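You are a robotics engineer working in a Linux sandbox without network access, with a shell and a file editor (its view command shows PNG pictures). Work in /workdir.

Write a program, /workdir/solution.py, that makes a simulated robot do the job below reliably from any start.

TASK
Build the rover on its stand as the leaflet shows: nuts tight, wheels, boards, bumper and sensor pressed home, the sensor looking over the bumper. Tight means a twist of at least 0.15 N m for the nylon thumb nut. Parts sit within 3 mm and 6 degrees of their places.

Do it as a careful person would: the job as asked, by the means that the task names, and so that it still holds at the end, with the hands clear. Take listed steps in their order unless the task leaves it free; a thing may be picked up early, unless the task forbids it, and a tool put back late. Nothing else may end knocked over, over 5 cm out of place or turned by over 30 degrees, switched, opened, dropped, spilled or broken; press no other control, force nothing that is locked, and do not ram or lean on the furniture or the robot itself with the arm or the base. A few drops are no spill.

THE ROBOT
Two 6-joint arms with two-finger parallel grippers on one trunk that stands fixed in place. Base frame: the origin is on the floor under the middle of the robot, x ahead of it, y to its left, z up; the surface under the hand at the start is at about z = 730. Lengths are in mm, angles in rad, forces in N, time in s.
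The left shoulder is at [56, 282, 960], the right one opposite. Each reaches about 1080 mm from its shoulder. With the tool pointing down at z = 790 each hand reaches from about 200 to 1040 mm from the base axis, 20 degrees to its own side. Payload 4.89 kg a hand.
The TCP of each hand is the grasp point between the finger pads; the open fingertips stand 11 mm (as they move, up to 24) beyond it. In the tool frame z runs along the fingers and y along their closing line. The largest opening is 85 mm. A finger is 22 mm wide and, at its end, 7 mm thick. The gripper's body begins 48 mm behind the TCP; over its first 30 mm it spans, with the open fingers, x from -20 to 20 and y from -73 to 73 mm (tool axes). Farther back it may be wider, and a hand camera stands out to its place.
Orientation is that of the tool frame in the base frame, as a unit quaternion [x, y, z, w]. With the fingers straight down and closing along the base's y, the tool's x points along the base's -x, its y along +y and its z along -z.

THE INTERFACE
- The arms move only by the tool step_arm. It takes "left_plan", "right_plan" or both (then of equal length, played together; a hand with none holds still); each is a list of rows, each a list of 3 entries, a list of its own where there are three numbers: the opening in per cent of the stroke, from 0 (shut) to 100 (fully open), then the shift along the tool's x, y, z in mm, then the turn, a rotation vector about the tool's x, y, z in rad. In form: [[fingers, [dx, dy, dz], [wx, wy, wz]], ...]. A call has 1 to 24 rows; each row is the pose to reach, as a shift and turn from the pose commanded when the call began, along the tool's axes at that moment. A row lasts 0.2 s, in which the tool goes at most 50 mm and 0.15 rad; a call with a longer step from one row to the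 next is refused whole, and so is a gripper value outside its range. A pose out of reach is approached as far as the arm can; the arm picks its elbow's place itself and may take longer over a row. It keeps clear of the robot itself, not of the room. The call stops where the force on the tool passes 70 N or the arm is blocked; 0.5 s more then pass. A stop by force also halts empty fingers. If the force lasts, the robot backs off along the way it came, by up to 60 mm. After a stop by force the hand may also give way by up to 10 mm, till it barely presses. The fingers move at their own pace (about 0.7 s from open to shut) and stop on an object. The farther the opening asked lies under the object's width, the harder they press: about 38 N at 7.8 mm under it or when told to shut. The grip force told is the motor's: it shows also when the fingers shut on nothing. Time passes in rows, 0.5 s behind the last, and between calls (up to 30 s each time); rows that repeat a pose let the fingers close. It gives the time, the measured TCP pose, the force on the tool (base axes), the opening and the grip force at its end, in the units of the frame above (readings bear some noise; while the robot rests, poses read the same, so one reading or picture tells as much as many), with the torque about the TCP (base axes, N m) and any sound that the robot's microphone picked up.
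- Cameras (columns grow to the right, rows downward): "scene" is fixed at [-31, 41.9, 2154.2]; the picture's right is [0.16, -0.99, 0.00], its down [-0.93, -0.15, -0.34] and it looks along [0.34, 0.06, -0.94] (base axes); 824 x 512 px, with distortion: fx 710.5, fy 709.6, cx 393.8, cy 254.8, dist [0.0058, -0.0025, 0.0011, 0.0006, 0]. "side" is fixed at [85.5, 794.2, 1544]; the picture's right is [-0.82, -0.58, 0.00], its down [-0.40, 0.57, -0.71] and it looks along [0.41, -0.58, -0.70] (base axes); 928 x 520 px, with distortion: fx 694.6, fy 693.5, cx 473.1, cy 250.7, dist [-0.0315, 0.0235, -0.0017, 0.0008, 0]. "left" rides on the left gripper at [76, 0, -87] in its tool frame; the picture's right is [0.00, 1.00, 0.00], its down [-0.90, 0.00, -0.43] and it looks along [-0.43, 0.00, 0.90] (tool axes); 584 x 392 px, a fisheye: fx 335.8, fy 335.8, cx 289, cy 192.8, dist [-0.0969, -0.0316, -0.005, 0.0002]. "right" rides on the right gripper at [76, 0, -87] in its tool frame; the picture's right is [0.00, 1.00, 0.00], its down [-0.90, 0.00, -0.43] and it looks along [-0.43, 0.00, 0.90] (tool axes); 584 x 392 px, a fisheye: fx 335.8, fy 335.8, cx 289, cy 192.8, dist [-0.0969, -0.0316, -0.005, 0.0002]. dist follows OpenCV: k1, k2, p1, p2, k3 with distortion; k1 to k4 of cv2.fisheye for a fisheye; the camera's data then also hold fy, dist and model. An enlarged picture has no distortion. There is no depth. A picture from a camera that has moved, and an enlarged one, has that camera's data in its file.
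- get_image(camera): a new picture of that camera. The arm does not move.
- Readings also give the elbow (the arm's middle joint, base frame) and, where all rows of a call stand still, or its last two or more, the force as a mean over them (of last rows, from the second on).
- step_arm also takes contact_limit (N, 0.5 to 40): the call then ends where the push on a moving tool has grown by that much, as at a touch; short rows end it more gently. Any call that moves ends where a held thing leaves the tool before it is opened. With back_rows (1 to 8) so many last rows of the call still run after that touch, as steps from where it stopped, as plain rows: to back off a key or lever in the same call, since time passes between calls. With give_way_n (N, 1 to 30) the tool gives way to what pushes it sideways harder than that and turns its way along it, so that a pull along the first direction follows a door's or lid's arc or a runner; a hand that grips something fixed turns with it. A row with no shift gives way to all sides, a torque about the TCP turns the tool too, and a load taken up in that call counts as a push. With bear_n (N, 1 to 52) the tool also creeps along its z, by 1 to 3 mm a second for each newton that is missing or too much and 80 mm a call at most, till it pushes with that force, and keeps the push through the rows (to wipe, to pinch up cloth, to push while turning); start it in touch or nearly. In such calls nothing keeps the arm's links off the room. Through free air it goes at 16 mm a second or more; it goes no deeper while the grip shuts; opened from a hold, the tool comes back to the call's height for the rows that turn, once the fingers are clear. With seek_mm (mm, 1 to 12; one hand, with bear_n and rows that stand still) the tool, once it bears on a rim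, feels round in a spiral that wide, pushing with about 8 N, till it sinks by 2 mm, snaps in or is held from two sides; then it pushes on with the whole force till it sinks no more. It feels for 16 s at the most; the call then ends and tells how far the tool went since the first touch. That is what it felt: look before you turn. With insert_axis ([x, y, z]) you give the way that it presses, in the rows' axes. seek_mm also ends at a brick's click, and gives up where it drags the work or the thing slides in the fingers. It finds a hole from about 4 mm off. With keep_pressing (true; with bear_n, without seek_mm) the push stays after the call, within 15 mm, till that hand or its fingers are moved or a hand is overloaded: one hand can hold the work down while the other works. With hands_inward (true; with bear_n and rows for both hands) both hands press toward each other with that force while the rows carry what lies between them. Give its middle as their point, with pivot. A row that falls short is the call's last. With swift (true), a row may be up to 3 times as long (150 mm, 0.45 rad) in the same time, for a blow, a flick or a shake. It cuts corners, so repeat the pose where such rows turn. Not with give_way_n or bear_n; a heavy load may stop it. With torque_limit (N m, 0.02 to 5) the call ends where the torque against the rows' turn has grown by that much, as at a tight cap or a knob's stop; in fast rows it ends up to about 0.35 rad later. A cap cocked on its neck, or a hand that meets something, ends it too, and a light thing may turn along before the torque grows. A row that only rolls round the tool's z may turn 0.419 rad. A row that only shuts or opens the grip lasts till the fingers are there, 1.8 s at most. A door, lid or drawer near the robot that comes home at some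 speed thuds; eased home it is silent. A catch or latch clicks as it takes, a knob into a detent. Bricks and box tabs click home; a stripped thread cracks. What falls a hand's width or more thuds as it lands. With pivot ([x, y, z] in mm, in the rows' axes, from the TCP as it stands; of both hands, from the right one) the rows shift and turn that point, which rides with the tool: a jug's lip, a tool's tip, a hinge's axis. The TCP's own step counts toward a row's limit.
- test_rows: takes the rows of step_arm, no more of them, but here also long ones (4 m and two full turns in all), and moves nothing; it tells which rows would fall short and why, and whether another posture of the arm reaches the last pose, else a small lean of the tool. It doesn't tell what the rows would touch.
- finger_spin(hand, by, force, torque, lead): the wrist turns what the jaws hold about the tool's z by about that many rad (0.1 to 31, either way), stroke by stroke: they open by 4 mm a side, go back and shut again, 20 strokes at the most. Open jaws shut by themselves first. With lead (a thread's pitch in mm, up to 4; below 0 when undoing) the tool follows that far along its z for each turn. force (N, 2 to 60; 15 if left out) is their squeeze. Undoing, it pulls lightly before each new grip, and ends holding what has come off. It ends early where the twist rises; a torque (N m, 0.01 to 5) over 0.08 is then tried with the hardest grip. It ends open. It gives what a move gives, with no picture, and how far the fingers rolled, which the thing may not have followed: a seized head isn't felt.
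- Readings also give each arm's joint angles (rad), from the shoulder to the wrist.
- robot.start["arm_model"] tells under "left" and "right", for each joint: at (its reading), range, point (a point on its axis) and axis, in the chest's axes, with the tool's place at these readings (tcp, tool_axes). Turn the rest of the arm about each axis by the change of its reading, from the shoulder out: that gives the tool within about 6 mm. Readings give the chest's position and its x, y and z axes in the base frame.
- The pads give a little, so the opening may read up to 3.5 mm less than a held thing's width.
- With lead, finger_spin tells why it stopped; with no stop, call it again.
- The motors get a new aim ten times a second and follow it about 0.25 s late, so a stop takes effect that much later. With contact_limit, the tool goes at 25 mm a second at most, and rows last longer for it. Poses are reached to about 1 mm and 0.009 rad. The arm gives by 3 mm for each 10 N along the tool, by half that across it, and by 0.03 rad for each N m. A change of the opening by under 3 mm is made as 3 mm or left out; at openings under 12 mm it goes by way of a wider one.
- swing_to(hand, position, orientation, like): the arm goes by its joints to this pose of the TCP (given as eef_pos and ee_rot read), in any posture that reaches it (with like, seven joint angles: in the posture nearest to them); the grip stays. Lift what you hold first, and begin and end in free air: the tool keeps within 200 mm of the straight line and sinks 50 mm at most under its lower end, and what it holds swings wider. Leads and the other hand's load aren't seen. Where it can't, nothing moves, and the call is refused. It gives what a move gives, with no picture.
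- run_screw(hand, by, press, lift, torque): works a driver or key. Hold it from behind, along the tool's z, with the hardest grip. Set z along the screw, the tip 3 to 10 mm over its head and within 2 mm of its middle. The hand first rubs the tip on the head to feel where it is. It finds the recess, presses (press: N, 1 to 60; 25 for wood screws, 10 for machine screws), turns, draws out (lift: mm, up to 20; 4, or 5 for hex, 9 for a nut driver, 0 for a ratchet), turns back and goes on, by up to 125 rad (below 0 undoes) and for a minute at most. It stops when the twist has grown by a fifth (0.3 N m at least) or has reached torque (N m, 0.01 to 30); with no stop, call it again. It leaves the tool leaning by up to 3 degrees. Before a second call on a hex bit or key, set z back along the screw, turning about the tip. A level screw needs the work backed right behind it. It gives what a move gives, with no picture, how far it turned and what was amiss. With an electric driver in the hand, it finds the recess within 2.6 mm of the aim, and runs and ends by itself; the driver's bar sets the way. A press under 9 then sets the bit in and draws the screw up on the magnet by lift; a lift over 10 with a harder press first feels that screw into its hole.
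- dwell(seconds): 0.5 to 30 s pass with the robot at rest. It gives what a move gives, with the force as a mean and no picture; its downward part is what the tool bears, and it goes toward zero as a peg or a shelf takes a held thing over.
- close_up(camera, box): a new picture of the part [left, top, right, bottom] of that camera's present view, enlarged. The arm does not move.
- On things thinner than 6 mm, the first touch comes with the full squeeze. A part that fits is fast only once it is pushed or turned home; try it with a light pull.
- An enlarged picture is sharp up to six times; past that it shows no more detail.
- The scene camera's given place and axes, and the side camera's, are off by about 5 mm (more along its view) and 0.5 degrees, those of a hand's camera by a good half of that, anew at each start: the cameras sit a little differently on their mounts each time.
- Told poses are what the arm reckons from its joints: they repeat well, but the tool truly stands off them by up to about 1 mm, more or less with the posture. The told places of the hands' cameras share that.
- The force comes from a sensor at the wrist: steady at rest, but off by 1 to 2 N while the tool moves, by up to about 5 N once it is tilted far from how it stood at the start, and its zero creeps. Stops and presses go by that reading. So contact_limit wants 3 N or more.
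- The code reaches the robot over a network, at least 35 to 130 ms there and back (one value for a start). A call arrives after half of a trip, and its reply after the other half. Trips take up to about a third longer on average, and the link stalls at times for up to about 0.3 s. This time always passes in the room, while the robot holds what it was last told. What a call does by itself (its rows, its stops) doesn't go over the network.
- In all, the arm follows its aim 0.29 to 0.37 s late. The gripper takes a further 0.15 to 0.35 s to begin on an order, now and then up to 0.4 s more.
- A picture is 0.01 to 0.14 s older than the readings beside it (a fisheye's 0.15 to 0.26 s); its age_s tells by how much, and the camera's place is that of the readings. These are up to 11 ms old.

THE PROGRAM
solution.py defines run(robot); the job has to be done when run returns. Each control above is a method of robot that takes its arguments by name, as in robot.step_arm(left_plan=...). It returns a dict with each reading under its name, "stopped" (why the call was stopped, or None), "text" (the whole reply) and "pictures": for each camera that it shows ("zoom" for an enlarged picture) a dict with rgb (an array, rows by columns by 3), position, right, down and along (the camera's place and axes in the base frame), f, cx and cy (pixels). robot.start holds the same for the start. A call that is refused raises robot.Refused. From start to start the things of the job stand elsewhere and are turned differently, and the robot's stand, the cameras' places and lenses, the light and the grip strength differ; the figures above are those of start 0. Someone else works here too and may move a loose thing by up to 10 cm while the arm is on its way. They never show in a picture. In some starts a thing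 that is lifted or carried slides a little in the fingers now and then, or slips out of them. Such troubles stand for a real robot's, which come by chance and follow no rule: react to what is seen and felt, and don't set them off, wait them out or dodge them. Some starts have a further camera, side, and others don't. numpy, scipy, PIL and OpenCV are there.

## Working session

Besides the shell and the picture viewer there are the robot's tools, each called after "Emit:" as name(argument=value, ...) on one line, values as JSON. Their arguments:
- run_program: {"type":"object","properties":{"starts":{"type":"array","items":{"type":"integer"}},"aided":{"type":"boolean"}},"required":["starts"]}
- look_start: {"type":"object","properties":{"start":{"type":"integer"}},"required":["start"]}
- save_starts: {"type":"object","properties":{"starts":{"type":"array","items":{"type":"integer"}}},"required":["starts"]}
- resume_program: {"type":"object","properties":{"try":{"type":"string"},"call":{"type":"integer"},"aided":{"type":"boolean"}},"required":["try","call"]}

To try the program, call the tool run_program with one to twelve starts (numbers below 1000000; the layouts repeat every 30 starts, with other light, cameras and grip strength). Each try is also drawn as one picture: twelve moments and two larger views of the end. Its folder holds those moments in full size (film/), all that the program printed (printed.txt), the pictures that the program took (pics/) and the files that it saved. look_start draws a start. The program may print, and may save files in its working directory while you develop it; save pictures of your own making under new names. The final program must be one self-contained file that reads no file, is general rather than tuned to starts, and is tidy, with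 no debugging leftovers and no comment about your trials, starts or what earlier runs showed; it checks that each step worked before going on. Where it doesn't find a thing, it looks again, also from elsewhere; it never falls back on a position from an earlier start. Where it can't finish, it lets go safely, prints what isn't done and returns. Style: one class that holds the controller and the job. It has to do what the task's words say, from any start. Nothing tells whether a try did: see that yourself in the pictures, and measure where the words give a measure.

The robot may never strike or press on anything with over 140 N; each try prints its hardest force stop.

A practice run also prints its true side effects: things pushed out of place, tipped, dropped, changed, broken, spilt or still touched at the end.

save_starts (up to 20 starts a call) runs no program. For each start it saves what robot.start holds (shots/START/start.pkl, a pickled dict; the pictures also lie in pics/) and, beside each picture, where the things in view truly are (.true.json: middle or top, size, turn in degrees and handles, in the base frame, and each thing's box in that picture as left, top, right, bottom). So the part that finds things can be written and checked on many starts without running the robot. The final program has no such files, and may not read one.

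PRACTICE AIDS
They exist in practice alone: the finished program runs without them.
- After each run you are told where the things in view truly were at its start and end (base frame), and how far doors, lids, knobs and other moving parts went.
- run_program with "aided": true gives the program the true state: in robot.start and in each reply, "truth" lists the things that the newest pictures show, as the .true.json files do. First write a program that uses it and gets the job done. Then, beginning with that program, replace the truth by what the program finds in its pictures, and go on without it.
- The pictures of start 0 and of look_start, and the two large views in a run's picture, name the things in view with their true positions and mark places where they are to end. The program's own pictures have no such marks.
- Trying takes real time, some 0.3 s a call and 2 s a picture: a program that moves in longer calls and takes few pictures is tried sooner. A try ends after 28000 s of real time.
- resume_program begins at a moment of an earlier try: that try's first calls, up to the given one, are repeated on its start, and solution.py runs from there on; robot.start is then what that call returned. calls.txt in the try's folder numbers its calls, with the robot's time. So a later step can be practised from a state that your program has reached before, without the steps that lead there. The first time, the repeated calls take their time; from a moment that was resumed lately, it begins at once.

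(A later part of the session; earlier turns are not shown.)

```bash
cd /workdir; cat src/i_scan.py src/j_plan.py
```

```text
    # ------------------------------------------------------------ keeping track of the loose parts

    def ground(self, points):
        """The height of the mat or the table under these points."""
        local = place(inverse(self.bench), points)[..., :2]
        on_mat = np.all((local > MAT_LOW) & (local < MAT_HIGH), -1)
        return self.bench[2, 3] - STAND_HEIGHT - MAT_THICKNESS * ~on_mat

    def sunk(self, thing):
        """How deep a thing's pose reaches into the mat or the table."""
        corners = place(thing.pose, thing.part.body.hull)
        return np.max(self.ground(corners) - corners[:, 2])

    def bodies(self, but=None):
        """All that is known to stand on the table, as solids with their poses."""
        return [(LEAFLET, self.bench)] + [(t.part.body, t.pose) for t in self.things if t is not but]

    def relief(self, but=None):
        """Maps of the heights of all that stands on the table, widened by various margins."""
        bodies = self.bodies(but)
        key = b"".join(pose.tobytes() for _, pose in bodies)
        if key not in self.maps:
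            heights = np.full(MAP_SIZE, self.bench[2, 3] - STAND_HEIGHT - MAT_THICKNESS, np.float32)
            for body, pose in bodies + [(MAT, self.bench)]:
                raise_map(heights, body, pose)
            self.maps = dict(list(self.maps.items())[-1:])
            self.maps[key] = {by: widened(heights, by) for by in (0, 1, 2, 4, 8, 60)}
        return self.maps[key]

    def slopes_at(self, part, spot):
        """The directions in which a part at this spot may lean down from an edge of the mat."""
        local = place(inverse(self.bench), spot)
        return [sign * self.bench[:3, axis] for axis in (0, 1) for sign, edge in ((-1, MAT_LOW), (1, MAT_HIGH))
                if -9 < sign * (local[axis] - edge[axis]) < part.body.radius + 9]

    def attitudes(self, part, spot, any_way):
        """The ways a part may lie at a spot."""
        yaws = [turn(EZ, a) for a in np.arange(0, 360, 7.5)]
        slopes = self.slopes_at(part, spot)
        if part.round:
            ups = list(sphere(200)) if slopes or any_way else [yaw[:, 0] for yaw in yaws]
            return np.array([aligning(EZ, up) for up in [EZ, -EZ] + ups])
        if any_way:
            return np.array([yaw @ aligning(up, EZ) for up in sphere(70) for yaw in yaws[::2]])
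        return np.array([yaw @ rest for rest in part.rests for yaw in yaws]
                        + [turn(np.cross(EZ, slope), lean) @ yaw
                           for slope in slopes for lean in (14, 28, 42, 56) for yaw in yaws])

    def refit(self, thing, views, reaches=(2.5, 1.5, 1, 0.7)):
        """Fit a loose thing to the pictures, resting flat if it seems to; gives how well it matches."""
        part, others = thing.part, self.bodies(but=thing)
        pose = fit(part.body, thing.pose, views, reaches, others, LYING)
        options = [(match(part, pose, views, others), pose)]
        flat, lean = levelled(part, pose)
        if lean < 25 and lowest(part, flat) < self.bench[2, 3] - STAND_HEIGHT + 9:
            middle = place(flat, part.body.middle)
            sight = middle - views[0].pose[:3, 3]
            flat = shifted(flat, sight / sight[2] * (self.ground(middle) - lowest(part, flat)))
            flat = fit(part.body, flat, views, (1.5, 1, 0.7), others, RESTING)
            likelier = 0.03 if self.slopes_at(part, middle) else 0.1
            options.append((match(part, flat, views, others) * (1 + likelier + 0.03 * (flat[2, 2] > 0.9)), flat))
        thing.match, thing.pose = max(options, key=lambda option: option[0])
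        return thing.match

    def behind(self, view, pixel):
        """The point of the rover, or else of the mat or the table, that lies behind a pixel."""
        eye, mat = view.pose[:3, 3], self.bench[2, 3] - STAND_HEIGHT
        spot = on_level(view, pixel, self.ground(on_level(view, pixel, mat + 10)))
        reaches = [cast(thing.part.body, place(inverse(thing.pose), eye), place(inverse(thing.pose), [spot]))[0][0]
                   for thing in self.things if thing.fitted]
        return eye + min(1, *reaches) * (spot - eye)

    def sightings(self, part, view, any_way):
        """All parts of a kind that one picture shows where nothing is known to be; if `any_way`, on the rover too."""
        rows, columns = np.indices(view.shades.shape)
        mat, margin = self.bench[2, 3] - STAND_HEIGHT, 350 if any_way else 130
        local = place(inverse(self.bench), on_level(view, np.dstack([columns, rows])[::4, ::4], mat))[..., :2]
        near = np.all((local > MAT_LOW - margin) & (local < MAT_HIGH + [TABLE_RIM, margin]), -1)
        rover, loose = ([(t.part.body, t.pose) for t in self.things if t.fitted == fitted] for fitted in (True, False))
        allowed = cv2.resize(near.astype(np.uint8), view.shades.shape[::-1]) > 0
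        allowed &= ~covered(view, [(LEAFLET, self.bench)] + loose + view.own)
        allowed &= ~covered(view, rover, part.body.prisms[0][0] if any_way else None)
        found = []
        for pixel in seeds(part, view, allowed, view.f / (view.pose[2, 3] - mat)):
            spot = self.behind(view, pixel)
            levels = spot[2] + np.array([0, -12, 12] if spot[2] > mat + 1 else [0])
            tries = [thing_at(part, pose) for level in levels for pose in
                     search(part, view, on_level(view, pixel, level), self.attitudes(part, spot, any_way))]
            tries = [t for t in tries if in_view(view, place(t.pose, part.body.hull), 0).mean() > 0.85]
            if tries:
                best = max(tries, key=lambda thing: self.refit(thing, [view]))
                doubts = sum(kind is part and np.linalg.norm(point - middle_of(best)) < 15 for kind, point in self.false_leads)
                if best.match > SEEN + 0.06 * doubts:
                    found.append(best)
        return found

    def missing(self, part):
        held = sum(hand.load is not None and hand.load.part is part for hand in self.hands.values())
        return part.count - held - sum(thing.part is part for thing in self.things)

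    def scan(self, views):
        """Search the pictures for the parts whose places are not known."""
        for part in LOOSE:
            if self.missing(part):
                found = [thing for view in views for thing in self.sightings(part, view, part.name in self.tumbled)]
                for thing in sorted(found, key=lambda thing: -thing.match):
                    if self.missing(part) and not any(overlap(thing, other) for other in self.things):
                        self.things.append(thing)
                        if self.steps: trace("found", part.name, thing.match, middle_of(thing), "up", thing.pose[2, :3])  #dev

    def forget(self, thing):
        self.things = [other for other in self.things if other is not thing]

    def knows(self, thing):
        return any(other is thing for other in self.things)

    def review(self, views):
        """Check the loose things that these pictures should show, and seek those that aren't where they were."""
        for thing in [thing for thing in self.things if not thing.fitted]:
            points, others = place(thing.pose, thing.part.body.hull), self.bodies(but=thing)
            showing = [view for view in views if in_view(view, points).all()
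                       and hidden(view, points, others + view.own).mean() < 0.3]
            if showing:
                check = thing_at(thing.part, thing.pose)
                self.forget(thing)
                if (self.refit(check, showing[:1]) > 0.8 * SEEN
                        or thing.match > 0.55 and edge_share(thing.part.body, check.pose, showing[:1], others) > 0.65):
                    if apart(check.pose, thing.pose)[0] > 3:
                        thing.pose, thing.views = check.pose, []
                    self.things.append(thing)
                else:
                    trace("gone", thing.part.name, check.match)  #dev
                    self.lost.append((thing.part, middle_of(thing)))
                    if not thing.views:
                        self.false_leads.append(self.lost[-1])
        self.scan(views)

    def nearer_hand(self, point):
        return self.hands["left" if point[1] > self.bench[1, 3] else "right"]

    def inspect(self, thing, hand):
        """Look closely at a loose thing and at what lies around it; from two sides unless it plainly lies flat."""
        part, middle = thing.part, middle_of(thing)
        self.go_to_see(hand, middle, (-0.25, 0, 1), 290)
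        self.review([self.look(hand, middle, 150)])
        if not self.knows(thing):
            raise Trouble(f"the {part.name} has been moved")
        thing.views, middle = [], middle_of(thing)
        if (part in (NUT, SERVO) or part.name in self.tumbled or self.slopes_at(part, middle)
                or levelled(part, thing.pose)[1] > 2):
            across = thing.pose[:3, 1] if part is SERVO and abs(thing.pose[2, 1]) < 0.7 else EY
            for side in (1, -1):
                self.go_to_see(hand, middle, EZ - 0.1 * EX + 0.45 * side * unit(across * [1, 1, 0]), 210)
                thing.views.append(self.look(hand, middle, part.body.radius + 22))
            self.reconsider(thing)

    def reconsider(self, thing):
        """Fit a thing to its close views afresh, in each attitude that one of them suggests."""
        def evidence(guess):
            length = edge_lengths(part.body, guess.pose, views, self.bodies())[1]
            return (guess.match - 0.3 - 0.03 * max(0, self.sunk(guess) - 2)) * length

        part, views, middle = thing.part, thing.views, middle_of(thing)
        self.forget(thing)
        level = lowest(part, thing.pose) if lowest(part, thing.pose) > self.ground(middle) + 8 else self.ground(middle)
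        attitudes = self.attitudes(part, middle, part.name in self.tumbled)
        pivot = frame(part.body.middle)
        poses = [thing.pose] + [thing.pose @ pivot @ frame(axes=turn(axis, 180)) @ inverse(pivot) for axis in (EX, EZ)]
        for view in views:
            poses += search(part, view, on_level(view, project(view, middle), level), attitudes, 3)
        tries = [thing_at(part, pose) for pose in poses]
        likeliest = max(self.refit(guess, views, (4, 3, 2, 1.5, 1, 0.7, 0.5)) for guess in tries)
        best = max(tries, key=evidence)
        trace("reconsider", part.name, np.array([t.match for t in tries]), np.round([evidence(t) for t in tries]), show(thing.pose, best.pose), "tilt", angle(best.pose[:3, 2], EZ))  #dev
        if likeliest < SEEN:
            self.false_leads.append((part, middle))
            self.lost.append((part, middle))
            raise Trouble(f"what looked like the {part.name} is something else")
        thing.pose, thing.match = shifted(best.pose, EZ * np.clip(self.sunk(best), 0, 1.5)), best.match
        self.things.append(thing)

    def track_down(self):
        """Look for a part that has gone astray: around where it was last, from several sides, then on that side."""
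        part, point = self.lost.pop()
        hand, self.last_trace = self.nearer_hand(point), point
        point = np.r_[point[:2], self.ground(point) + 10]
        for toward, distance in (((-0.2, 0, 1), 330), ((-0.1, 0.5, 1), 330), ((-0.1, -0.5, 1), 330), ((-0.5, 0, 1), 400)):
            if self.missing(part):
                self.go_to_see(hand, point, toward, distance)
                self.review([self.look(hand, point, 0.48 * distance)])
        if self.missing(part):
            self.review(self.sweep(hand))

    def seek(self, part):
        """Go over the table again, each time from elsewhere, till a loose part of this kind is known; gives them all."""
        for shift, toward in (((0, -40), (-0.2, 0, 1)), ((40, 60), (-0.4, 0.3, 1)), ((-20, -90), (0, -0.3, 1)),
                              ((20, 170), (-0.3, 0, 1))):
            for hand in sorted(self.hands.values(), key=lambda hand: -hand.aim[0, 3]):
                if not self.loose(part):
                    self.review(self.sweep(hand, shift, toward))
            if not self.loose(part):
                self.tumbled.add(part.name)
        return self.loose(part)

    def loose(self, part):
        return [thing for thing in self.things if thing.part is part and not thing.fitted]
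    # ------------------------------------------------------------ choosing a hand and a grasp

    def misgivings(self, side, tools):
        """What speaks against tool poses: that they lie on the other arm's side, or are like one that has failed."""
        across = np.maximum(0, SIDES[side] * (self.bench[1, 3] - tools[:, 1, 3]))
        costs = across / 500 + np.maximum(0, across - 300) / 50
        for failed in [tool for tried, tool in self.failures if tried == side]:
            costs += 1.5 * ((np.linalg.norm(tools[:, :3, 3] - failed[:3, 3], axis=1) < 25)
                            & (np.sum(tools[:, :3, :3] * failed[:3, :3], (1, 2)) > 1 + 2 * np.cos(np.radians(20))))
        return costs

    def holding(self, side, thing, poses, push=-EZ, lean=90.0, among=slice(None)):
        """For each grasp, the least awkward of these poses to hold a thing at: its cost, the pose, the fingers' room."""
        options, poses = grasps(thing.part), np.array(poses)
        tools = (poses[:, None] @ options.tools[among]).reshape(-1, 4, 4)
        leans = np.degrees(np.arccos(np.clip(tools[:, :3, 2] @ push, -1, 1)))
        costs, rooms, fair = np.full(len(tools), np.inf), np.zeros(len(tools)), leans < lean
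        widths = np.tile(options.widths[among], len(poses))
        costs[fair], rooms[fair] = strain(side, self.relief(but=thing), tools[fair], widths[fair])
        costs += (leans / 50) ** 2 + self.misgivings(side, tools)
        costs, rooms = costs.reshape(len(poses), -1), rooms.reshape(len(poses), -1)
        best = costs.argmin(0), np.arange(costs.shape[1])
        return Record(costs=costs[best], poses=poses[best[0]], rooms=rooms[best])

    def fittings(self, thing, spots):
        """For each hand and each of these places, how the thing can be held there."""
        return [(side, spot, self.holding(side, thing, shifted(goal_of(spot), -spot.early * push_of(spot)) @ thing.part.turns,
                                          push_of(spot), spot.lean))
                for side in SIDES for spot in spots if SIDES[side] * push_of(spot)[1] < 0.5]

    def transfer(self, side, thing, taking, leaving, spot=None, among=None):
        """The best way to take a thing from where it is to where it is wanted, in one hold."""
        options = grasps(thing.part)
        among = np.arange(len(options.costs)) if among is None else among
        costs = options.costs[among] + taking.costs[among] + leaving.costs
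        i = costs.argmin()
        return Record(cost=costs[i], hand=self.hands[side], thing=thing, spot=spot, grasp=options.tools[among[i]],
                      width=options.widths[among[i]], start=taking.poses[among[i]], end=leaving.poses[i],
                      room=taking.rooms[among[i]], end_room=leaving.rooms[i], then=None)

    def free_spots(self, thing):
        """A few clear places on the mat, away from the rover, to put a thing down."""
        cells = np.stack(np.meshgrid(*(np.arange(0, n, 4) for n in MAP_SIZE), [0], indexing="ij"), -1)[:, :, 0]
        mat = self.bench[2, 3] - STAND_HEIGHT
        points = cells + np.r_[MAP_CORNER, mat]
        x, y, _ = np.moveaxis(place(inverse(self.bench), points), 2, 0)
        clear = (np.abs(self.relief(but=thing)[2][::4, ::4] - mat) < 0.5) & ((np.abs(y) > 128) | (x > 125))
        room = 4 * cv2.distanceTransform(clear.astype(np.uint8), cv2.DIST_L2, 5)
        merit = np.where(room > 0.8 * thing.part.body.radius + 6,
                         np.minimum(room, 75) - np.abs(y) / 25 - np.maximum(0, -x) / 8, -np.inf)
        spots = []
        for side in (1, -1, 1, -1):
            on_side = np.where(side * y > 0, merit, -np.inf)
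            if np.isfinite(on_side.max()):
                spots.append(points[np.unravel_index(on_side.argmax(), merit.shape)])
                merit[np.linalg.norm(points - spots[-1], axis=2) < 90] = -np.inf
        return spots

    def resting_poses(self, thing, rests):
        """Poses on free spots of the mat, in these attitudes turned every way."""
        part = thing.part
        ends = [frame(axes=turn(EZ, yaw) @ rest) for rest in rests for yaw in range(0, 360, 30)]
        return np.array([shifted(end, spot - np.r_[place(end, part.body.middle)[:2], lowest(part, end)])
                         for spot in self.free_spots(thing) for end in ends]).reshape(-1, 4, 4)

    def laying(self, thing, attitudes):
        """The best way to put a thing on a free spot in one of these attitudes."""
        plans, ends = [Record(cost=np.inf)], self.resting_poses(thing, attitudes)
        for side in SIDES:
            taking = self.holding(side, thing, thing.pose @ thing.part.turns)
            among = shortlist(thing.part, taking.costs)
            if len(among) and len(ends):
                plans.append(self.transfer(side, thing, taking, self.holding(side, thing, ends, among=among), among=among))
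        return min(plans, key=lambda plan: plan.cost)

    def righting(self, thing):
        """The way to let go of a thing on a free spot as nearly upright as one hold can bring it."""
        for tilt in (0, 30, 45, 60, 75, 90, 120, 150, 180):
            plan = self.laying(thing, [turn(axis, tilt) for axis in (EX, -EX, EY, -EY)[:1 if thing.part.round else 4]])
            if np.isfinite(plan.cost):
                break
        return plan

    def ready_poses(self, thing, fittings):
        """A few poses on free spots of the mat from which a thing can go straight into its place."""
        wanted = [EZ] if thing.part is WHEEL else [goal_of(spot)[2, :3] for _, spot, _ in fittings]
        return [end for end in self.resting_poses(thing, thing.part.rests)
                if min(angle(up, end[2, :3]) for up in wanted) < 10][:24:3]

    def shifting(self, thing, takings, fittings):
        """The best way to put a thing down elsewhere on the mat, with an eye to the holds that have to follow."""
        part, costs = thing.part, grasps(thing.part).costs
        ready, firsts, seconds = self.ready_poses(thing, fittings), {}, []
        for side in SIDES if ready else ():
            firsts[side] = shortlist(part, takings[side].costs)
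            direct = [fitting.costs for other, _, fitting in fittings if other == side] + [costs + np.inf]
            for onward in (np.min(direct, 0), self.holding(side, thing, ready).costs + 6):
                among = shortlist(part, onward)
                seconds.append((side, among, (costs + onward)[among]))
        best = Record(cost=np.inf)
        for end in self.resting_poses(thing, part.rests):
            plan = min((self.transfer(side, thing, takings[side], self.holding(side, thing, [end], among=among), among=among)
                        for side, among in firsts.items() if len(among)), key=lambda plan: plan.cost, default=best)
            if plan.cost < best.cost:
                later = np.inf
                for side, among, onward in seconds:
                    if onward.min(initial=np.inf) < min(later, best.cost - plan.cost):
                        later = min(later, np.min(onward + self.holding(side, thing, [end], among=among).costs))
                plan.cost += later
                best = min(best, plan, key=lambda plan: plan.cost)
        return best

    def handing(self, thing, takings, fittings):
        """The best way to turn a thing over: one hand passes it, in the air, to the other, which lays it ready."""
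        part, options, ready, pairs = thing.part, grasps(thing.part), self.ready_poses(thing, fittings), []
        for taker in self.hands.values() if ready else ():
            taking, leaving = takings[self.other(taker).side], self.holding(taker.side, thing, ready)
            pairs += [(options.costs[i] + taking.costs[i] + options.costs[j] + leaving.costs[j], i, j, taker, leaving)
                      for i in shortlist(part, taking.costs) for j in shortlist(part, leaving.costs)]
        for cost, i, j, taker, leaving in sorted(pairs, key=lambda pair: pair[0])[:4000]:
            giver = self.other(taker)
            for same in part.turns[::6 if part.round else 1]:
                first, second = (options.tools[i], options.widths[i]), (same @ options.tools[j], options.widths[j])
                if not can_share(first, second):
                    continue
                between = meeting({giver.side: first[0], taker.side: second[0]})
                if between is not None:
                    then = Record(hand=taker, thing=thing, spot=None, grasp=second[0], width=second[1], start=between,
                                  end=leaving.poses[j] @ inverse(same), end_room=leaving.rooms[j])
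                    return Record(cost=cost + HANDING_OVER, hand=giver, thing=thing, grasp=first[0], width=first[1],
                                  start=takings[giver.side].poses[i], room=takings[giver.side].rooms[i], then=then)
        return Record(cost=np.inf)

    def pinching(self, thing):
        """The best way to get any hold at all of a thing that is hemmed in."""
        tools, widths, costs = map(np.array, zip(*pinches(thing)))
        plans = []
        for side, hand in self.hands.items():
            awkwardness, rooms = strain(side, self.relief(but=thing), tools, widths)
            total = costs + awkwardness + self.misgivings(side, tools)
            i = total.argmin()
            plans.append(Record(cost=total[i], hand=hand, thing=thing, grasp=inverse(thing.pose) @ tools[i],
                                width=widths[i], start=thing.pose, room=rooms[i]))
        return min(plans, key=lambda plan: plan.cost)

    def plan(self, things, spots):
        """The best next move toward filling one of these places with one of these things."""
        plans, known = [], []
        for thing in things:
            fittings = self.fittings(thing, spots)
            takings = {side: self.holding(side, thing, thing.pose @ thing.part.turns) for side in SIDES}
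            plans += [self.transfer(side, thing, takings[side], fitting, spot) for side, spot, fitting in fittings]
            known.append((thing, takings, fittings))
        if min(plan.cost for plan in plans) > 5.5:
            plans += [self.shifting(*entry) for entry in known]
        if min(plan.cost for plan in plans) > HANDING_OVER + 1:
            plans += [self.handing(*entry) for entry in known]
        if min(plan.cost for plan in plans) == np.inf:
            plans += [self.righting(thing) for thing in things]
        return min(plans, key=lambda plan: plan.cost)
```

```bash
cd /workdir; cat src/k_handle.py
```

```text
    # ------------------------------------------------------------ picking up and putting down

    def approach(self, plan):
        """Bring the open fingers over a thing, and take a last look at it from there."""
        hand, thing, name = plan.hand, plan.thing, plan.thing.part.name
        trace("PLAN", name, hand.side, "cost", plan.cost, "w", plan.width, "room", plan.room, "at", middle_of(thing).round(), "z", (plan.start @ plan.grasp)[:3, 2], "tip", place(plan.grasp, (0, 0, fingertip(plan.width))), *(("spot" if plan.spot else "shift", plan.end_room, plan.end[:3, 3].round(), (plan.end @ plan.grasp)[:3, 2]) if hasattr(plan, "end") else ("pass" if hasattr(plan, "then") else "pinch",)))  #dev
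        thing.pose = plan.start
        grasp = thing.pose @ plan.grasp
        hand.fingers = min(100.0, 100 * (plan.width + 2 * (LEAST_GAP + plan.room - 1)) / STROKE)
        self.travel(hand, shifted(grasp, HOVER * way_up(grasp)))
        self.settle(hand)
        hand.idle_force = np.array(self.told[hand.side + "_ft_force"])
        view = self.look(hand, middle_of(thing), thing.part.body.radius + 15)
        self.refit(thing, [view] + thing.views)
        thing.pose = untwisted(thing.part, thing.pose, plan.start)
        share = edge_share(thing.part.body, thing.pose, [view], self.bodies(but=thing))
        trace("hover", name, thing.match, share, show(plan.start, thing.pose))  #dev
        if share < 0.7 * SEEN or np.any(apart(thing.pose, plan.start) > np.array([4, 8])):
            raise Trouble(f"the {name} isn't where it was")

    def pick(self, plan):
        """Take a thing as planned, and lift it."""
        hand, thing = plan.hand, plan.thing
        self.failures.append((hand.side, plan.start @ plan.grasp))
        self.approach(plan)
        self.take(plan)
        self.forget(thing)
        if lowest(thing.part, thing.pose) < self.chassis.pose[2, 3] - 6:
            self.draw_out(plan)
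        elif thing.part not in (BATTERY, DECK):
            self.try_weight(plan)
        self.move(hand, shifted(hand.aim, HOVER * EZ))
        self.failures.pop()

    def take(self, plan):
        """Go in round a thing and close the fingers on it."""
        hand, thing, middle = plan.hand, plan.thing, plan.thing.part.body.middle
        self.move(hand, self.aimed(hand, thing.pose @ plan.grasp), stride=5, contact_limit=8)
        if apart(self.tool(hand), thing.pose @ plan.grasp)[0] > 4:
            raise Trouble(f"the arm doesn't reach the {thing.part.name}")
        self.set_fingers(hand, 0)
        trace("gripped", self.opening(hand), plan.width, self.told[hand.side + "_grip_force"], self.told[hand.side + "_ft_force"])  #dev
        if not -4.5 < self.opening(hand) - plan.width < 2.5:
            self.set_fingers(hand, max(plan.width, self.opening(hand)) + 2 * LEAST_GAP)
            raise Trouble(f"the fingers didn't close on the {thing.part.name}")
        hand.load, hand.width, hand.grip = thing, self.opening(hand), inverse(self.tool(hand)) @ thing.pose
        hand.grip[1, 3] += place(inverse(plan.grasp), middle)[1] - place(hand.grip, middle)[1]

    def draw_out(self, plan):
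        """Slide the held thing out from under whatever overhangs it, the shortest way."""
        hand, relief = plan.hand, self.relief()
        skin = place(self.tool(hand) @ hand.grip, surface(plan.thing.part.body.prisms, 3))
        cloud = place(self.tool(hand), np.vstack(gripper_points(round(plan.width))))
        if headroom(relief[2], skin) > -MAT_THICKNESS - 2:
            return
        for length in range(4, 70, 4):
            shifts = [length * turn(EZ, a)[:, 0] + 2 * EZ for a in range(0, 360, 15)]
            free = [shift for shift in shifts if headroom(relief[4], skin + shift) > -1
                    and all(headroom(relief[0], cloud + share * shift) > -1 for share in (0.25, 0.5, 0.75, 1))]
            if free:
                shift = max(free, key=lambda shift: shift @ np.sum(free, 0))
                trace("draw", shift)  #dev
                self.move(hand, shifted(hand.aim, 2 * EZ))
                if not self.glide(hand, shifted(hand.aim, shift - 2 * EZ), 3, contact_limit=5):
                    return
                break
        if headroom(relief[0], place(self.tool(hand) @ hand.grip, plan.thing.part.body.corners)) < -MAT_THICKNESS - 2:
            self.release(hand, plan.room)
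            raise Trouble(f"the {plan.thing.part.name} is caught under something")

    def try_weight(self, plan):
        """Lift a thing a little off the rover; if the rover comes with it, it is fast in a place and stays there."""
        hand, thing, start = plan.hand, plan.thing, plan.hand.aim
        self.move(hand, shifted(start, 6 * EZ))
        self.settle(hand)
        trace("weight", hand.idle_force - self.told[hand.side + "_ft_force"])  #dev
        if hand.idle_force[2] - self.told[hand.side + "_ft_force"][2] > 1.8:
            self.move(hand, start)
            self.release(hand, plan.room)
            for spot in itertools.chain(*self.steps):
                if spot.part is thing.part and not spot.thing and spot.host.thing and apart(goal_of(spot), thing.pose)[0] < 9:
                    thing.fitted, spot.thing, spot.done = True, thing, spot.part is not NUT
            raise Trouble(f"the {thing.part.name} is fast on the rover")

    def hand_over(self, giver, plan):
        """Pass the held thing to the other hand, in mid-air."""
        taker, thing, body = plan.hand, plan.thing, plan.thing.part.body
        self.travel(giver, plan.start @ inverse(giver.grip))
        seen = self.sight_load(giver, self.look_at_load(giver))
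        thing.pose = self.tool(giver) @ giver.grip
        held, wanted = (inverse(giver.grip), giver.width), (plan.grasp, plan.width)
        if not seen or apart(thing.pose, plan.start)[0] > 25 or not clear_of(*wanted, *held, 0):
            raise Trouble(f"the {thing.part.name} can't be handed over as it is held")
        taker.fingers = min(100.0, 100 * (plan.width + 2 * LEAST_GAP + 1) / STROKE)
        self.travel(taker, thing.pose @ plan.grasp @ frame(-STAND_OFF * EZ), alone=False)
        try:
            self.move(taker, thing.pose @ plan.grasp @ frame(-HOVER * EZ))
            self.settle(taker)
            view = self.look(taker, middle_of(thing), body.radius + 15)
            pose = fit(body, thing.pose, [view], (3, 2, 1.5, 1, 0.7), spread=HANDED)
            trace("offered", edge_share(body, pose, [view]), show(thing.pose, pose))  #dev
            if not self.holds(giver):
                raise Trouble(f"the {thing.part.name} slipped out of the fingers")
            thing.pose = untwisted(thing.part, pose, thing.pose)
            self.take(plan)
            giver.load = None
            self.set_fingers(giver, giver.width + 2 * LEAST_GAP + 1)
        finally:
            empty = giver if taker.load else taker
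            self.move(empty, empty.aim @ frame(-20 * EZ), empty.aim @ frame(-STAND_OFF * EZ))

    def aimed(self, hand, target, share=0.5):
        """What to command so that the tool, which stands a little off its aim, comes to this pose."""
        return nudged(target, share * step_between(self.tool(hand), hand.aim))

    def look_at_load(self, hand):
        self.settle(hand)
        body = hand.load.part.body
        return self.look(hand, place(self.tool(hand) @ hand.grip, body.middle), body.radius + 15)

    def sight_load(self, hand, view):
        """Find how the held thing sits in the fingers, where it may have slid; gives whether it shows there."""
        if not self.holds(hand):
            raise Trouble("the load slipped out of the fingers")
        part, tool, pads = hand.load.part, view.tool, frame((0, 0, fingertip(hand.width) - 6))
        expected, tries = tool @ hand.grip, []
        slides = sorted(itertools.product((-4, 0, 4), (0, 4, 9), (-20, 0, 20)), key=np.linalg.norm)
        for spread, (x, z, degrees) in [(HELD_FAST, (0, 0, 0))] + [(HELD_LOOSELY, slide) for slide in slides]:
            guess = tool @ pads @ frame((x, 0, z), turn(EY, degrees)) @ inverse(pads) @ hand.grip
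            pose = fit(part.body, guess, [view], (2.5, 1.5, 1, 0.7, 0.5, 0.4), (), spread, axes=tool[:3, :3])
            pose = untwisted(part, pose, expected)
            doubt = 0.03 * bool(tries) + np.sum(apart(expected, pose) / np.array([80, 300]))
            tries.append((edge_share(part.body, pose, [view]) - doubt, -len(tries), pose))
            if len(tries) > 1 and max(tries)[0] > 0.7:
                break
        pose = max(tries)[2]
        trace("load", max(tries)[0], -max(tries)[1], len(tries), show(hand.grip, inverse(tool) @ pose))  #dev
        hand.grip = inverse(tool) @ pose
        return max(tries)[0] > 0.8 * SEEN

    def release(self, hand, room):
        """Let go of the held thing where it is."""
        thing, hand.load = hand.load, None
        thing.pose, thing.views = self.tool(hand) @ hand.grip, []
        self.things.append(thing)
        self.set_fingers(hand, hand.width + 2 + 2 * (LEAST_GAP + max(room, 1) - 1))

    def withdraw(self, hand):
        """Take the hand out from among things: back along the way it pushed, if it did, and up."""
        if hand.way_in is not None:
            self.move(hand, shifted(hand.aim, -20 * hand.way_in))
            hand.way_in = None
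        self.move(hand, shifted(hand.aim, HOVER * way_up(hand.aim)))

    def set_down(self, hand, end, room):
        """Put the held thing on the mat at this pose, or as near as the fingers can come."""
        thing = hand.load
        self.travel(hand, shifted(end, HOVER * EZ) @ inverse(hand.grip))
        seen = self.sight_load(hand, self.look_at_load(hand))
        tool = end @ inverse(hand.grip)
        self.move(hand, shifted(tool, HOVER * EZ))
        if not self.glide(hand, shifted(tool, 6 * EZ), 5, contact_limit=6):
            self.feel(hand, -8 * EZ, 4)
        if levelled(thing.part, end)[1] > 5:
            self.tumbled.add(thing.part.name)
        self.release(hand, room)
        if not seen:
            self.forget(thing)
            self.lose(thing.part, middle_of(thing))
        self.withdraw(hand)

    def put_away(self, hand):
        """Put the held thing down on a free spot, whichever way it can rest in the present hold."""
        part = hand.load.part
        ends = self.resting_poses(hand.load, part.rests + [DOWN @ hand.grip[:3, :3]])
        for above in (0, 5, 12, 25):
            tools = frame(above * EZ) @ ends @ inverse(hand.grip)
            costs, rooms = strain(hand.side, self.relief(), tools, np.full(len(ends), hand.width))
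            if np.isfinite(costs).any():
                best = np.argmin(costs + [levelled(part, end)[1] / 3 for end in ends])
                return self.set_down(hand, ends[best], rooms[best])
        raise Trouble(f"there is no place to put the {part.name} down")

    # ------------------------------------------------------------ fitting parts

    def feel(self, hand, shift, force):
        """Go slowly till the hand meets something; gives whether it did."""
        stopped = self.glide(hand, shifted(hand.aim, shift), 1.6, contact_limit=force)
        return bool(stopped)

    def press(self, hand, way, force, seconds=1.6, **options):
        """Bear on what the hand meets along this direction."""
        self.play(hand, [hand.aim] * round(5 * seconds), bear_n=force, insert_axis=(way @ hand.aim[:3, :3]).tolist(),
                  **options)

    def press_home(self, hand, way, forces):
        """Press harder and harder till something snaps or the hand slides on; then take the push off."""
        start = self.tool(hand)[:3, 3]
        for force in forces:
            self.press(hand, way, max(3.0, force - hand.idle_force @ way))
            trace("pressed", force, self.heard, (self.tool(hand)[:3, 3] - start) @ way, self.told[hand.side + "_ft_force"] - hand.idle_force)  #dev
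            if "snap" in self.heard or (self.tool(hand)[:3, 3] - start) @ way > 8:
                break
        here = self.tool(hand)
        hand.aim = shifted(here, GIVE * force * (way + (way @ here[:3, 2]) * here[:3, 2]))
        self.play(hand, [here] * 2)

    def hold_down(self, hand):
        """Bear on the battery with shut fingers, so that the stand doesn't slide under a push from the side."""
        tips = self.chassis.pose @ frame((0, 0, BATTERY.body.high[2] + fingertip(0)), turn(EZ, 180) @ DOWN)
        hand.fingers = 0.0
        self.travel(hand, shifted(tips, 50 * EZ), alone=False)
        self.move(hand, shifted(tips, 8 * EZ))
        self.press(hand, -EZ, 35, 2, keep_pressing=True)
        hand.way_in = -EZ
        trace("holding", show(self.tool(hand), tips), self.told[hand.side + "_ft_force"])  #dev

    def tool_for(self, hand, spot, way_round, short):
        """The tool's pose at which the held thing stands this far short of its place."""
        return shifted(goal_of(spot) @ way_round, -short * push_of(spot)) @ inverse(hand.grip)

    def line_up(self, hand, spot, way_round):
        """Bring the held thing, by sight, to just short of its place."""
        body = spot.part.body
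        for short in spot.depth + np.array([5, 1.5, 1.5, 1.5]):
            self.settle(hand)
            middle = (place(self.tool(hand) @ hand.grip, body.middle) + place(goal_of(spot), body.middle)) / 2
            view = self.look(hand, middle, max(55, body.radius + 25))
            seen = self.sight_load(hand, view)
            self.sight_rover([view], spot.host.thing, [(body, view.tool @ hand.grip)])
            trace("off", show(self.tool(hand), self.tool_for(hand, spot, way_round, 0)))  #dev
            if not seen or not self.has_room(hand, self.tool_for(hand, spot, way_round, spot.early + 2)):
                raise Trouble(f"the {spot.part.name} has slid too far in the fingers")
            hand.idle_force = np.array(self.told[hand.side + "_ft_force"])
            target = self.tool_for(hand, spot, way_round, short)
            off = step_between(self.tool(hand), target)
            self.move(hand, self.aimed(hand, target, 1))
            hand.way_in = push_of(spot)
            sideways, twist = np.linalg.norm(np.cross(off[:3], hand.way_in)), np.degrees(np.linalg.norm(off[3:]))
            if short < spot.depth + 2 and sideways < 1.5 and twist < 1.2:
                break

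    def enter(self, hand, spot, way_round):
        """Lead the lined-up thing past the rim of its place; gives whether it went in."""
        def short():
            return (self.tool_for(hand, spot, way_round, 0)[:3, 3] - self.tool(hand)[:3, 3]) @ push

        push = push_of(spot)
        self.feel(hand, push * (spot.depth + 3), 3.5 if spot.early else 5)
        trace("in", short(), show(self.tool(hand), self.tool_for(hand, spot, way_round, 0)), self.told[hand.side + "_ft_force"] - hand.idle_force)  #dev
        for force, options in ((7, {}), (7, {}), (12, {"seek_mm": 2})):
            if short() > spot.entered and not self.heard:
                self.press(hand, push, max(3.0, force - hand.idle_force @ push), **options)
                trace("sought", force, short(), show(self.tool(hand), self.tool_for(hand, spot, way_round, 0)), self.told[hand.side + "_ft_force"] - hand.idle_force)  #dev
        return short() <= spot.entered + 0.5 or "snap" in self.heard

    def poke(self, hand, spot):
        """Press a part home with the tips of the shut fingers."""
        push, body = push_of(spot), spot.part.body
        aside = 3.0 if spot.part is BUMPER else 0.0
        top = 100 * (1 - cast(body, np.array([aside, 0, 100]), np.array([[aside, 0, 0]]))[0][0])
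        tips = surface(finger_prisms(0), 1) @ hand.aim[:3, :3].T
        foremost = tips[tips @ push > np.max(tips @ push) - 0.3].mean(0)
        touch = frame(place(goal_of(spot), (aside, 0, top)) - foremost, hand.aim[:3, :3])
        self.move(hand, shifted(hand.aim, -push * max(0, 25 + (hand.aim[:3, 3] - touch[:3, 3]) @ push)))
        self.set_fingers(hand, 0)
        self.move(hand, shifted(touch, -25 * push))
        self.settle(hand)
        self.move(hand, self.aimed(hand, shifted(touch, -push * (spot.depth + 3)), 1))
        hand.way_in = push
        self.feel(hand, push * (spot.depth + 5), 5)
        trace("poke", show(self.tool(hand), touch))  #dev
        self.press_home(hand, push, (28, 36))
        self.withdraw(hand)

    def seated(self, hand, thing, spot, slack=0.0):
        """Whether the thing is seen in its place, or within `slack` mm more of it; if not at once, from closer by."""
        part, views = thing.part, []
        for toward in (None, (-0.3, 0.4, 1), (-0.3, -0.4, 1)):
            middle = place(goal_of(spot), part.body.middle)
            if toward:
                self.go_to_see(hand, middle, toward - 0.5 * push_of(spot) * [1, 1, 0], 230)
            self.settle(hand)
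            views.append(self.look(hand, middle, max(55, part.body.radius + 25)))
            self.sight_rover(views[-1:], spot.host.thing)
            goal = untwisted(part, min(goal_of(spot) @ part.turns, key=lambda pose: apart(pose, thing.pose)[1]), thing.pose)
            others = self.bodies(but=thing)
            poses = [fit(part.body, start, views, (2, 1.5, 1, 0.7, 0.5), others, spread)
                     for start, spread in ((goal, IN_PLACE), (goal, ROUGHLY), (thing.pose, ROUGHLY))]
            shares = [edge_share(part.body, pose, views, others) for pose in poses] + np.array([0.06, 0, 0])
            thing.pose = untwisted(part, poses[shares.argmax()], goal)
            trace("check", part.name, shares, show(goal, thing.pose))  #dev
            if shares.max() > SEEN and np.all(apart(goal, thing.pose) < np.array([2.2 + slack, 4 + slack])):
                thing.pose = thing.pose if slack else goal
                return True
        if shares.max() < SEEN:
            self.forget(thing)
            self.lose(part, middle)
        return False

    def insert(self, plan):
        """Put the held thing into its place, make it fast there, and see that it is."""
        hand, thing, spot, push = plan.hand, plan.thing, plan.spot, push_of(plan.spot)
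        way_round = inverse(goal_of(spot)) @ shifted(plan.end, spot.early * push)
        self.travel(hand, self.tool_for(hand, spot, way_round, spot.depth + 20))
        if spot.part is WHEEL:
            self.hold_down(self.other(hand))
        self.heard = ""
        self.failures.append((hand.side, plan.end @ plan.grasp))
        for _ in range(3):
            self.line_up(hand, spot, way_round)
            if self.enter(hand, spot, way_round):
                break
            self.move(hand, self.tool_for(hand, spot, way_round, spot.depth + 12))
        else:
            raise Trouble(f"the {spot.part.name} doesn't go in")
        self.press_home(hand, push, (18, 23, 28) if spot.snaps and not spot.early else (3,) if spot.early else (8,))
        self.release(hand, plan.end_room)
        hand.way_in = None
        self.withdraw(hand)
        for _ in range(2):
            if spot.snaps and "snap" not in self.heard and self.seated(hand, thing, spot, spot.depth):
                self.travel(hand, shifted(self.tool_for(hand, spot, way_round, spot.early), HOVER * EZ), alone=False)
                self.poke(hand, spot)
        if spot.part is WHEEL:
            self.withdraw(self.other(hand))
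        if "snap" in self.heard or spot.part is NUT:
            thing.pose = goal_of(spot) @ way_round
        elif spot.snaps or not self.seated(hand, thing, spot):
            raise Trouble(f"the {spot.part.name} isn't home")
        self.failures.pop()
        thing.fitted, spot.thing, spot.done = True, thing, spot.part is not NUT

    # ------------------------------------------------------------ tightening the nuts

    def unfit(self, spot):
        spot.thing.fitted, spot.thing, spot.done = False, None, False

    def nut_height(self, hand, spot):
        """How far the nut on this stud is seen to stand above the deck."""
        self.settle(hand)
        view = self.look(hand, place(goal_of(spot), NUT.body.middle), 55)
        self.sight_rover([view], spot.host.thing)
        poses = [fit(NUT.body, shifted(goal_of(spot), height * EZ), [view], (1.5, 1, 0.7, 0.5), spread=ON_STUD)
                 for height in range(0, 9, 2)]
        shares = [edge_share(NUT.body, pose, [view]) for pose in poses]
        trace("nut", np.array(shares), np.array([p[2, 3] - goal_of(spot)[2, 3] for p in poses]))  #dev
        height = poses[np.argmax(shares)][2, 3] - goal_of(spot)[2, 3]
        if max(shares) < 0.7 * SEEN or height < -2:
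            self.tumbled.add(NUT.name)
            self.unfit(spot)
            raise Trouble("the nut doesn't sit properly on its stud")
        spot.thing.pose = shifted(goal_of(spot), height * EZ)
        return height

    def stroke(self, hand, spot):
        """The longest turn of the fingers round a nut that touches nothing: where it starts, and how far it goes."""
        tools = np.array([frame(place(goal_of(spot), (0, 0, NUT_GRIP)), turn(EZ, a) @ DOWN) for a in range(0, 360, 5)])
        tools = tools[np.argsort(-posture(hand.side, tools).roll)]
        free = strain(hand.side, self.relief(but=spot.thing), tools, np.full(len(tools), NUT_WIDTH))[0] < 0.4
        runs = [list(run) for clear, run in itertools.groupby(range(len(tools)), free.__getitem__) if clear]
        if not runs:
            raise Trouble("there is no room to turn the nut")
        run = max(runs, key=len)[:20]
        return tools[run[0], :3, :3], np.radians(5 * (len(run) - 1))

    def twist(self, hand, by, firm):
        """One stroke on the nut between the open fingers, and back; gives whether it met resistance, and the twist."""
        def rolled(angles):
            return [start @ frame((0, 0, NUT_PITCH * a / (2 * np.pi)), turn(EZ, np.degrees(a))) for a in angles]

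        start, idle, twist = hand.aim, self.told[hand.side + "_moment"], 0.0
        hand.fingers, pace, limit = (0.0, 0.055, 0.13) if firm else (100 * (NUT_WIDTH - 4.5) / STROKE, 0.2, 0.1)
        stopped = self.play(hand, [start] + rolled(np.arange(pace, by, pace)[:23]), torque_limit=limit)
        turned = step_between(start, hand.aim)[3:] @ start[:3, 2]
        while firm and stopped and twist < NUT_TORQUE and turned + 0.04 < by:
            turned += 0.04
            self.play(hand, rolled([turned] * 3))
            twist = np.subtract(idle, self.told[hand.side + "_moment"]) @ start[:3, 2]
            trace("twist", turned, twist, self.opening(hand), self.told[hand.side + "_grip_force"], self.told[hand.side + "_ft_force"])  #dev
        gripped = abs(self.opening(hand) - NUT_WIDTH) < 3
        hand.fingers = 100 * (NUT_WIDTH + 2 * LEAST_GAP + 1) / STROKE
        self.play(hand, [hand.aim] * 3 + rolled(np.linspace(turned, 0, 7)[1:]))
        if not gripped:
            raise Trouble("the fingers didn't close on the nut")
        return bool(stopped), twist

    def tighten(self, spot):
        """Run a nut down its stud with a light grip, then tighten it slowly with a firm one."""
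        def fingers_at(height):
            return frame(place(goal_of(spot), (0, 0, NUT_GRIP + height)), axes)

        hand = self.nearer_hand(goal_of(spot)[:3, 3])
        axes, by = self.stroke(hand, spot)
        hand.fingers = 100 * (NUT_WIDTH + 2 * LEAST_GAP + 1) / STROKE
        self.travel(hand, fingers_at(HOVER))
        heights, resists = [], False
        while len(heights) < 4 or heights[-1] < heights[-4] - 0.7:
            heights.append(self.nut_height(hand, spot))
            self.move(hand, self.aimed(hand, fingers_at(max(0, heights[-1] - 0.5))), stride=5, contact_limit=8)
            for _ in range(5):
                resists, twist = self.twist(hand, by, resists or heights[-1] < 1.5)
                if twist >= NUT_TORQUE:
                    if self.nut_height(hand, spot) > 1.5:
                        raise Trouble("the nut jams on its stud")
                    spot.done = True
                    return self.withdraw(hand)
        if heights[-1] > 4:
            self.unfit(spot)
        raise Trouble("the nut doesn't come tight")
```

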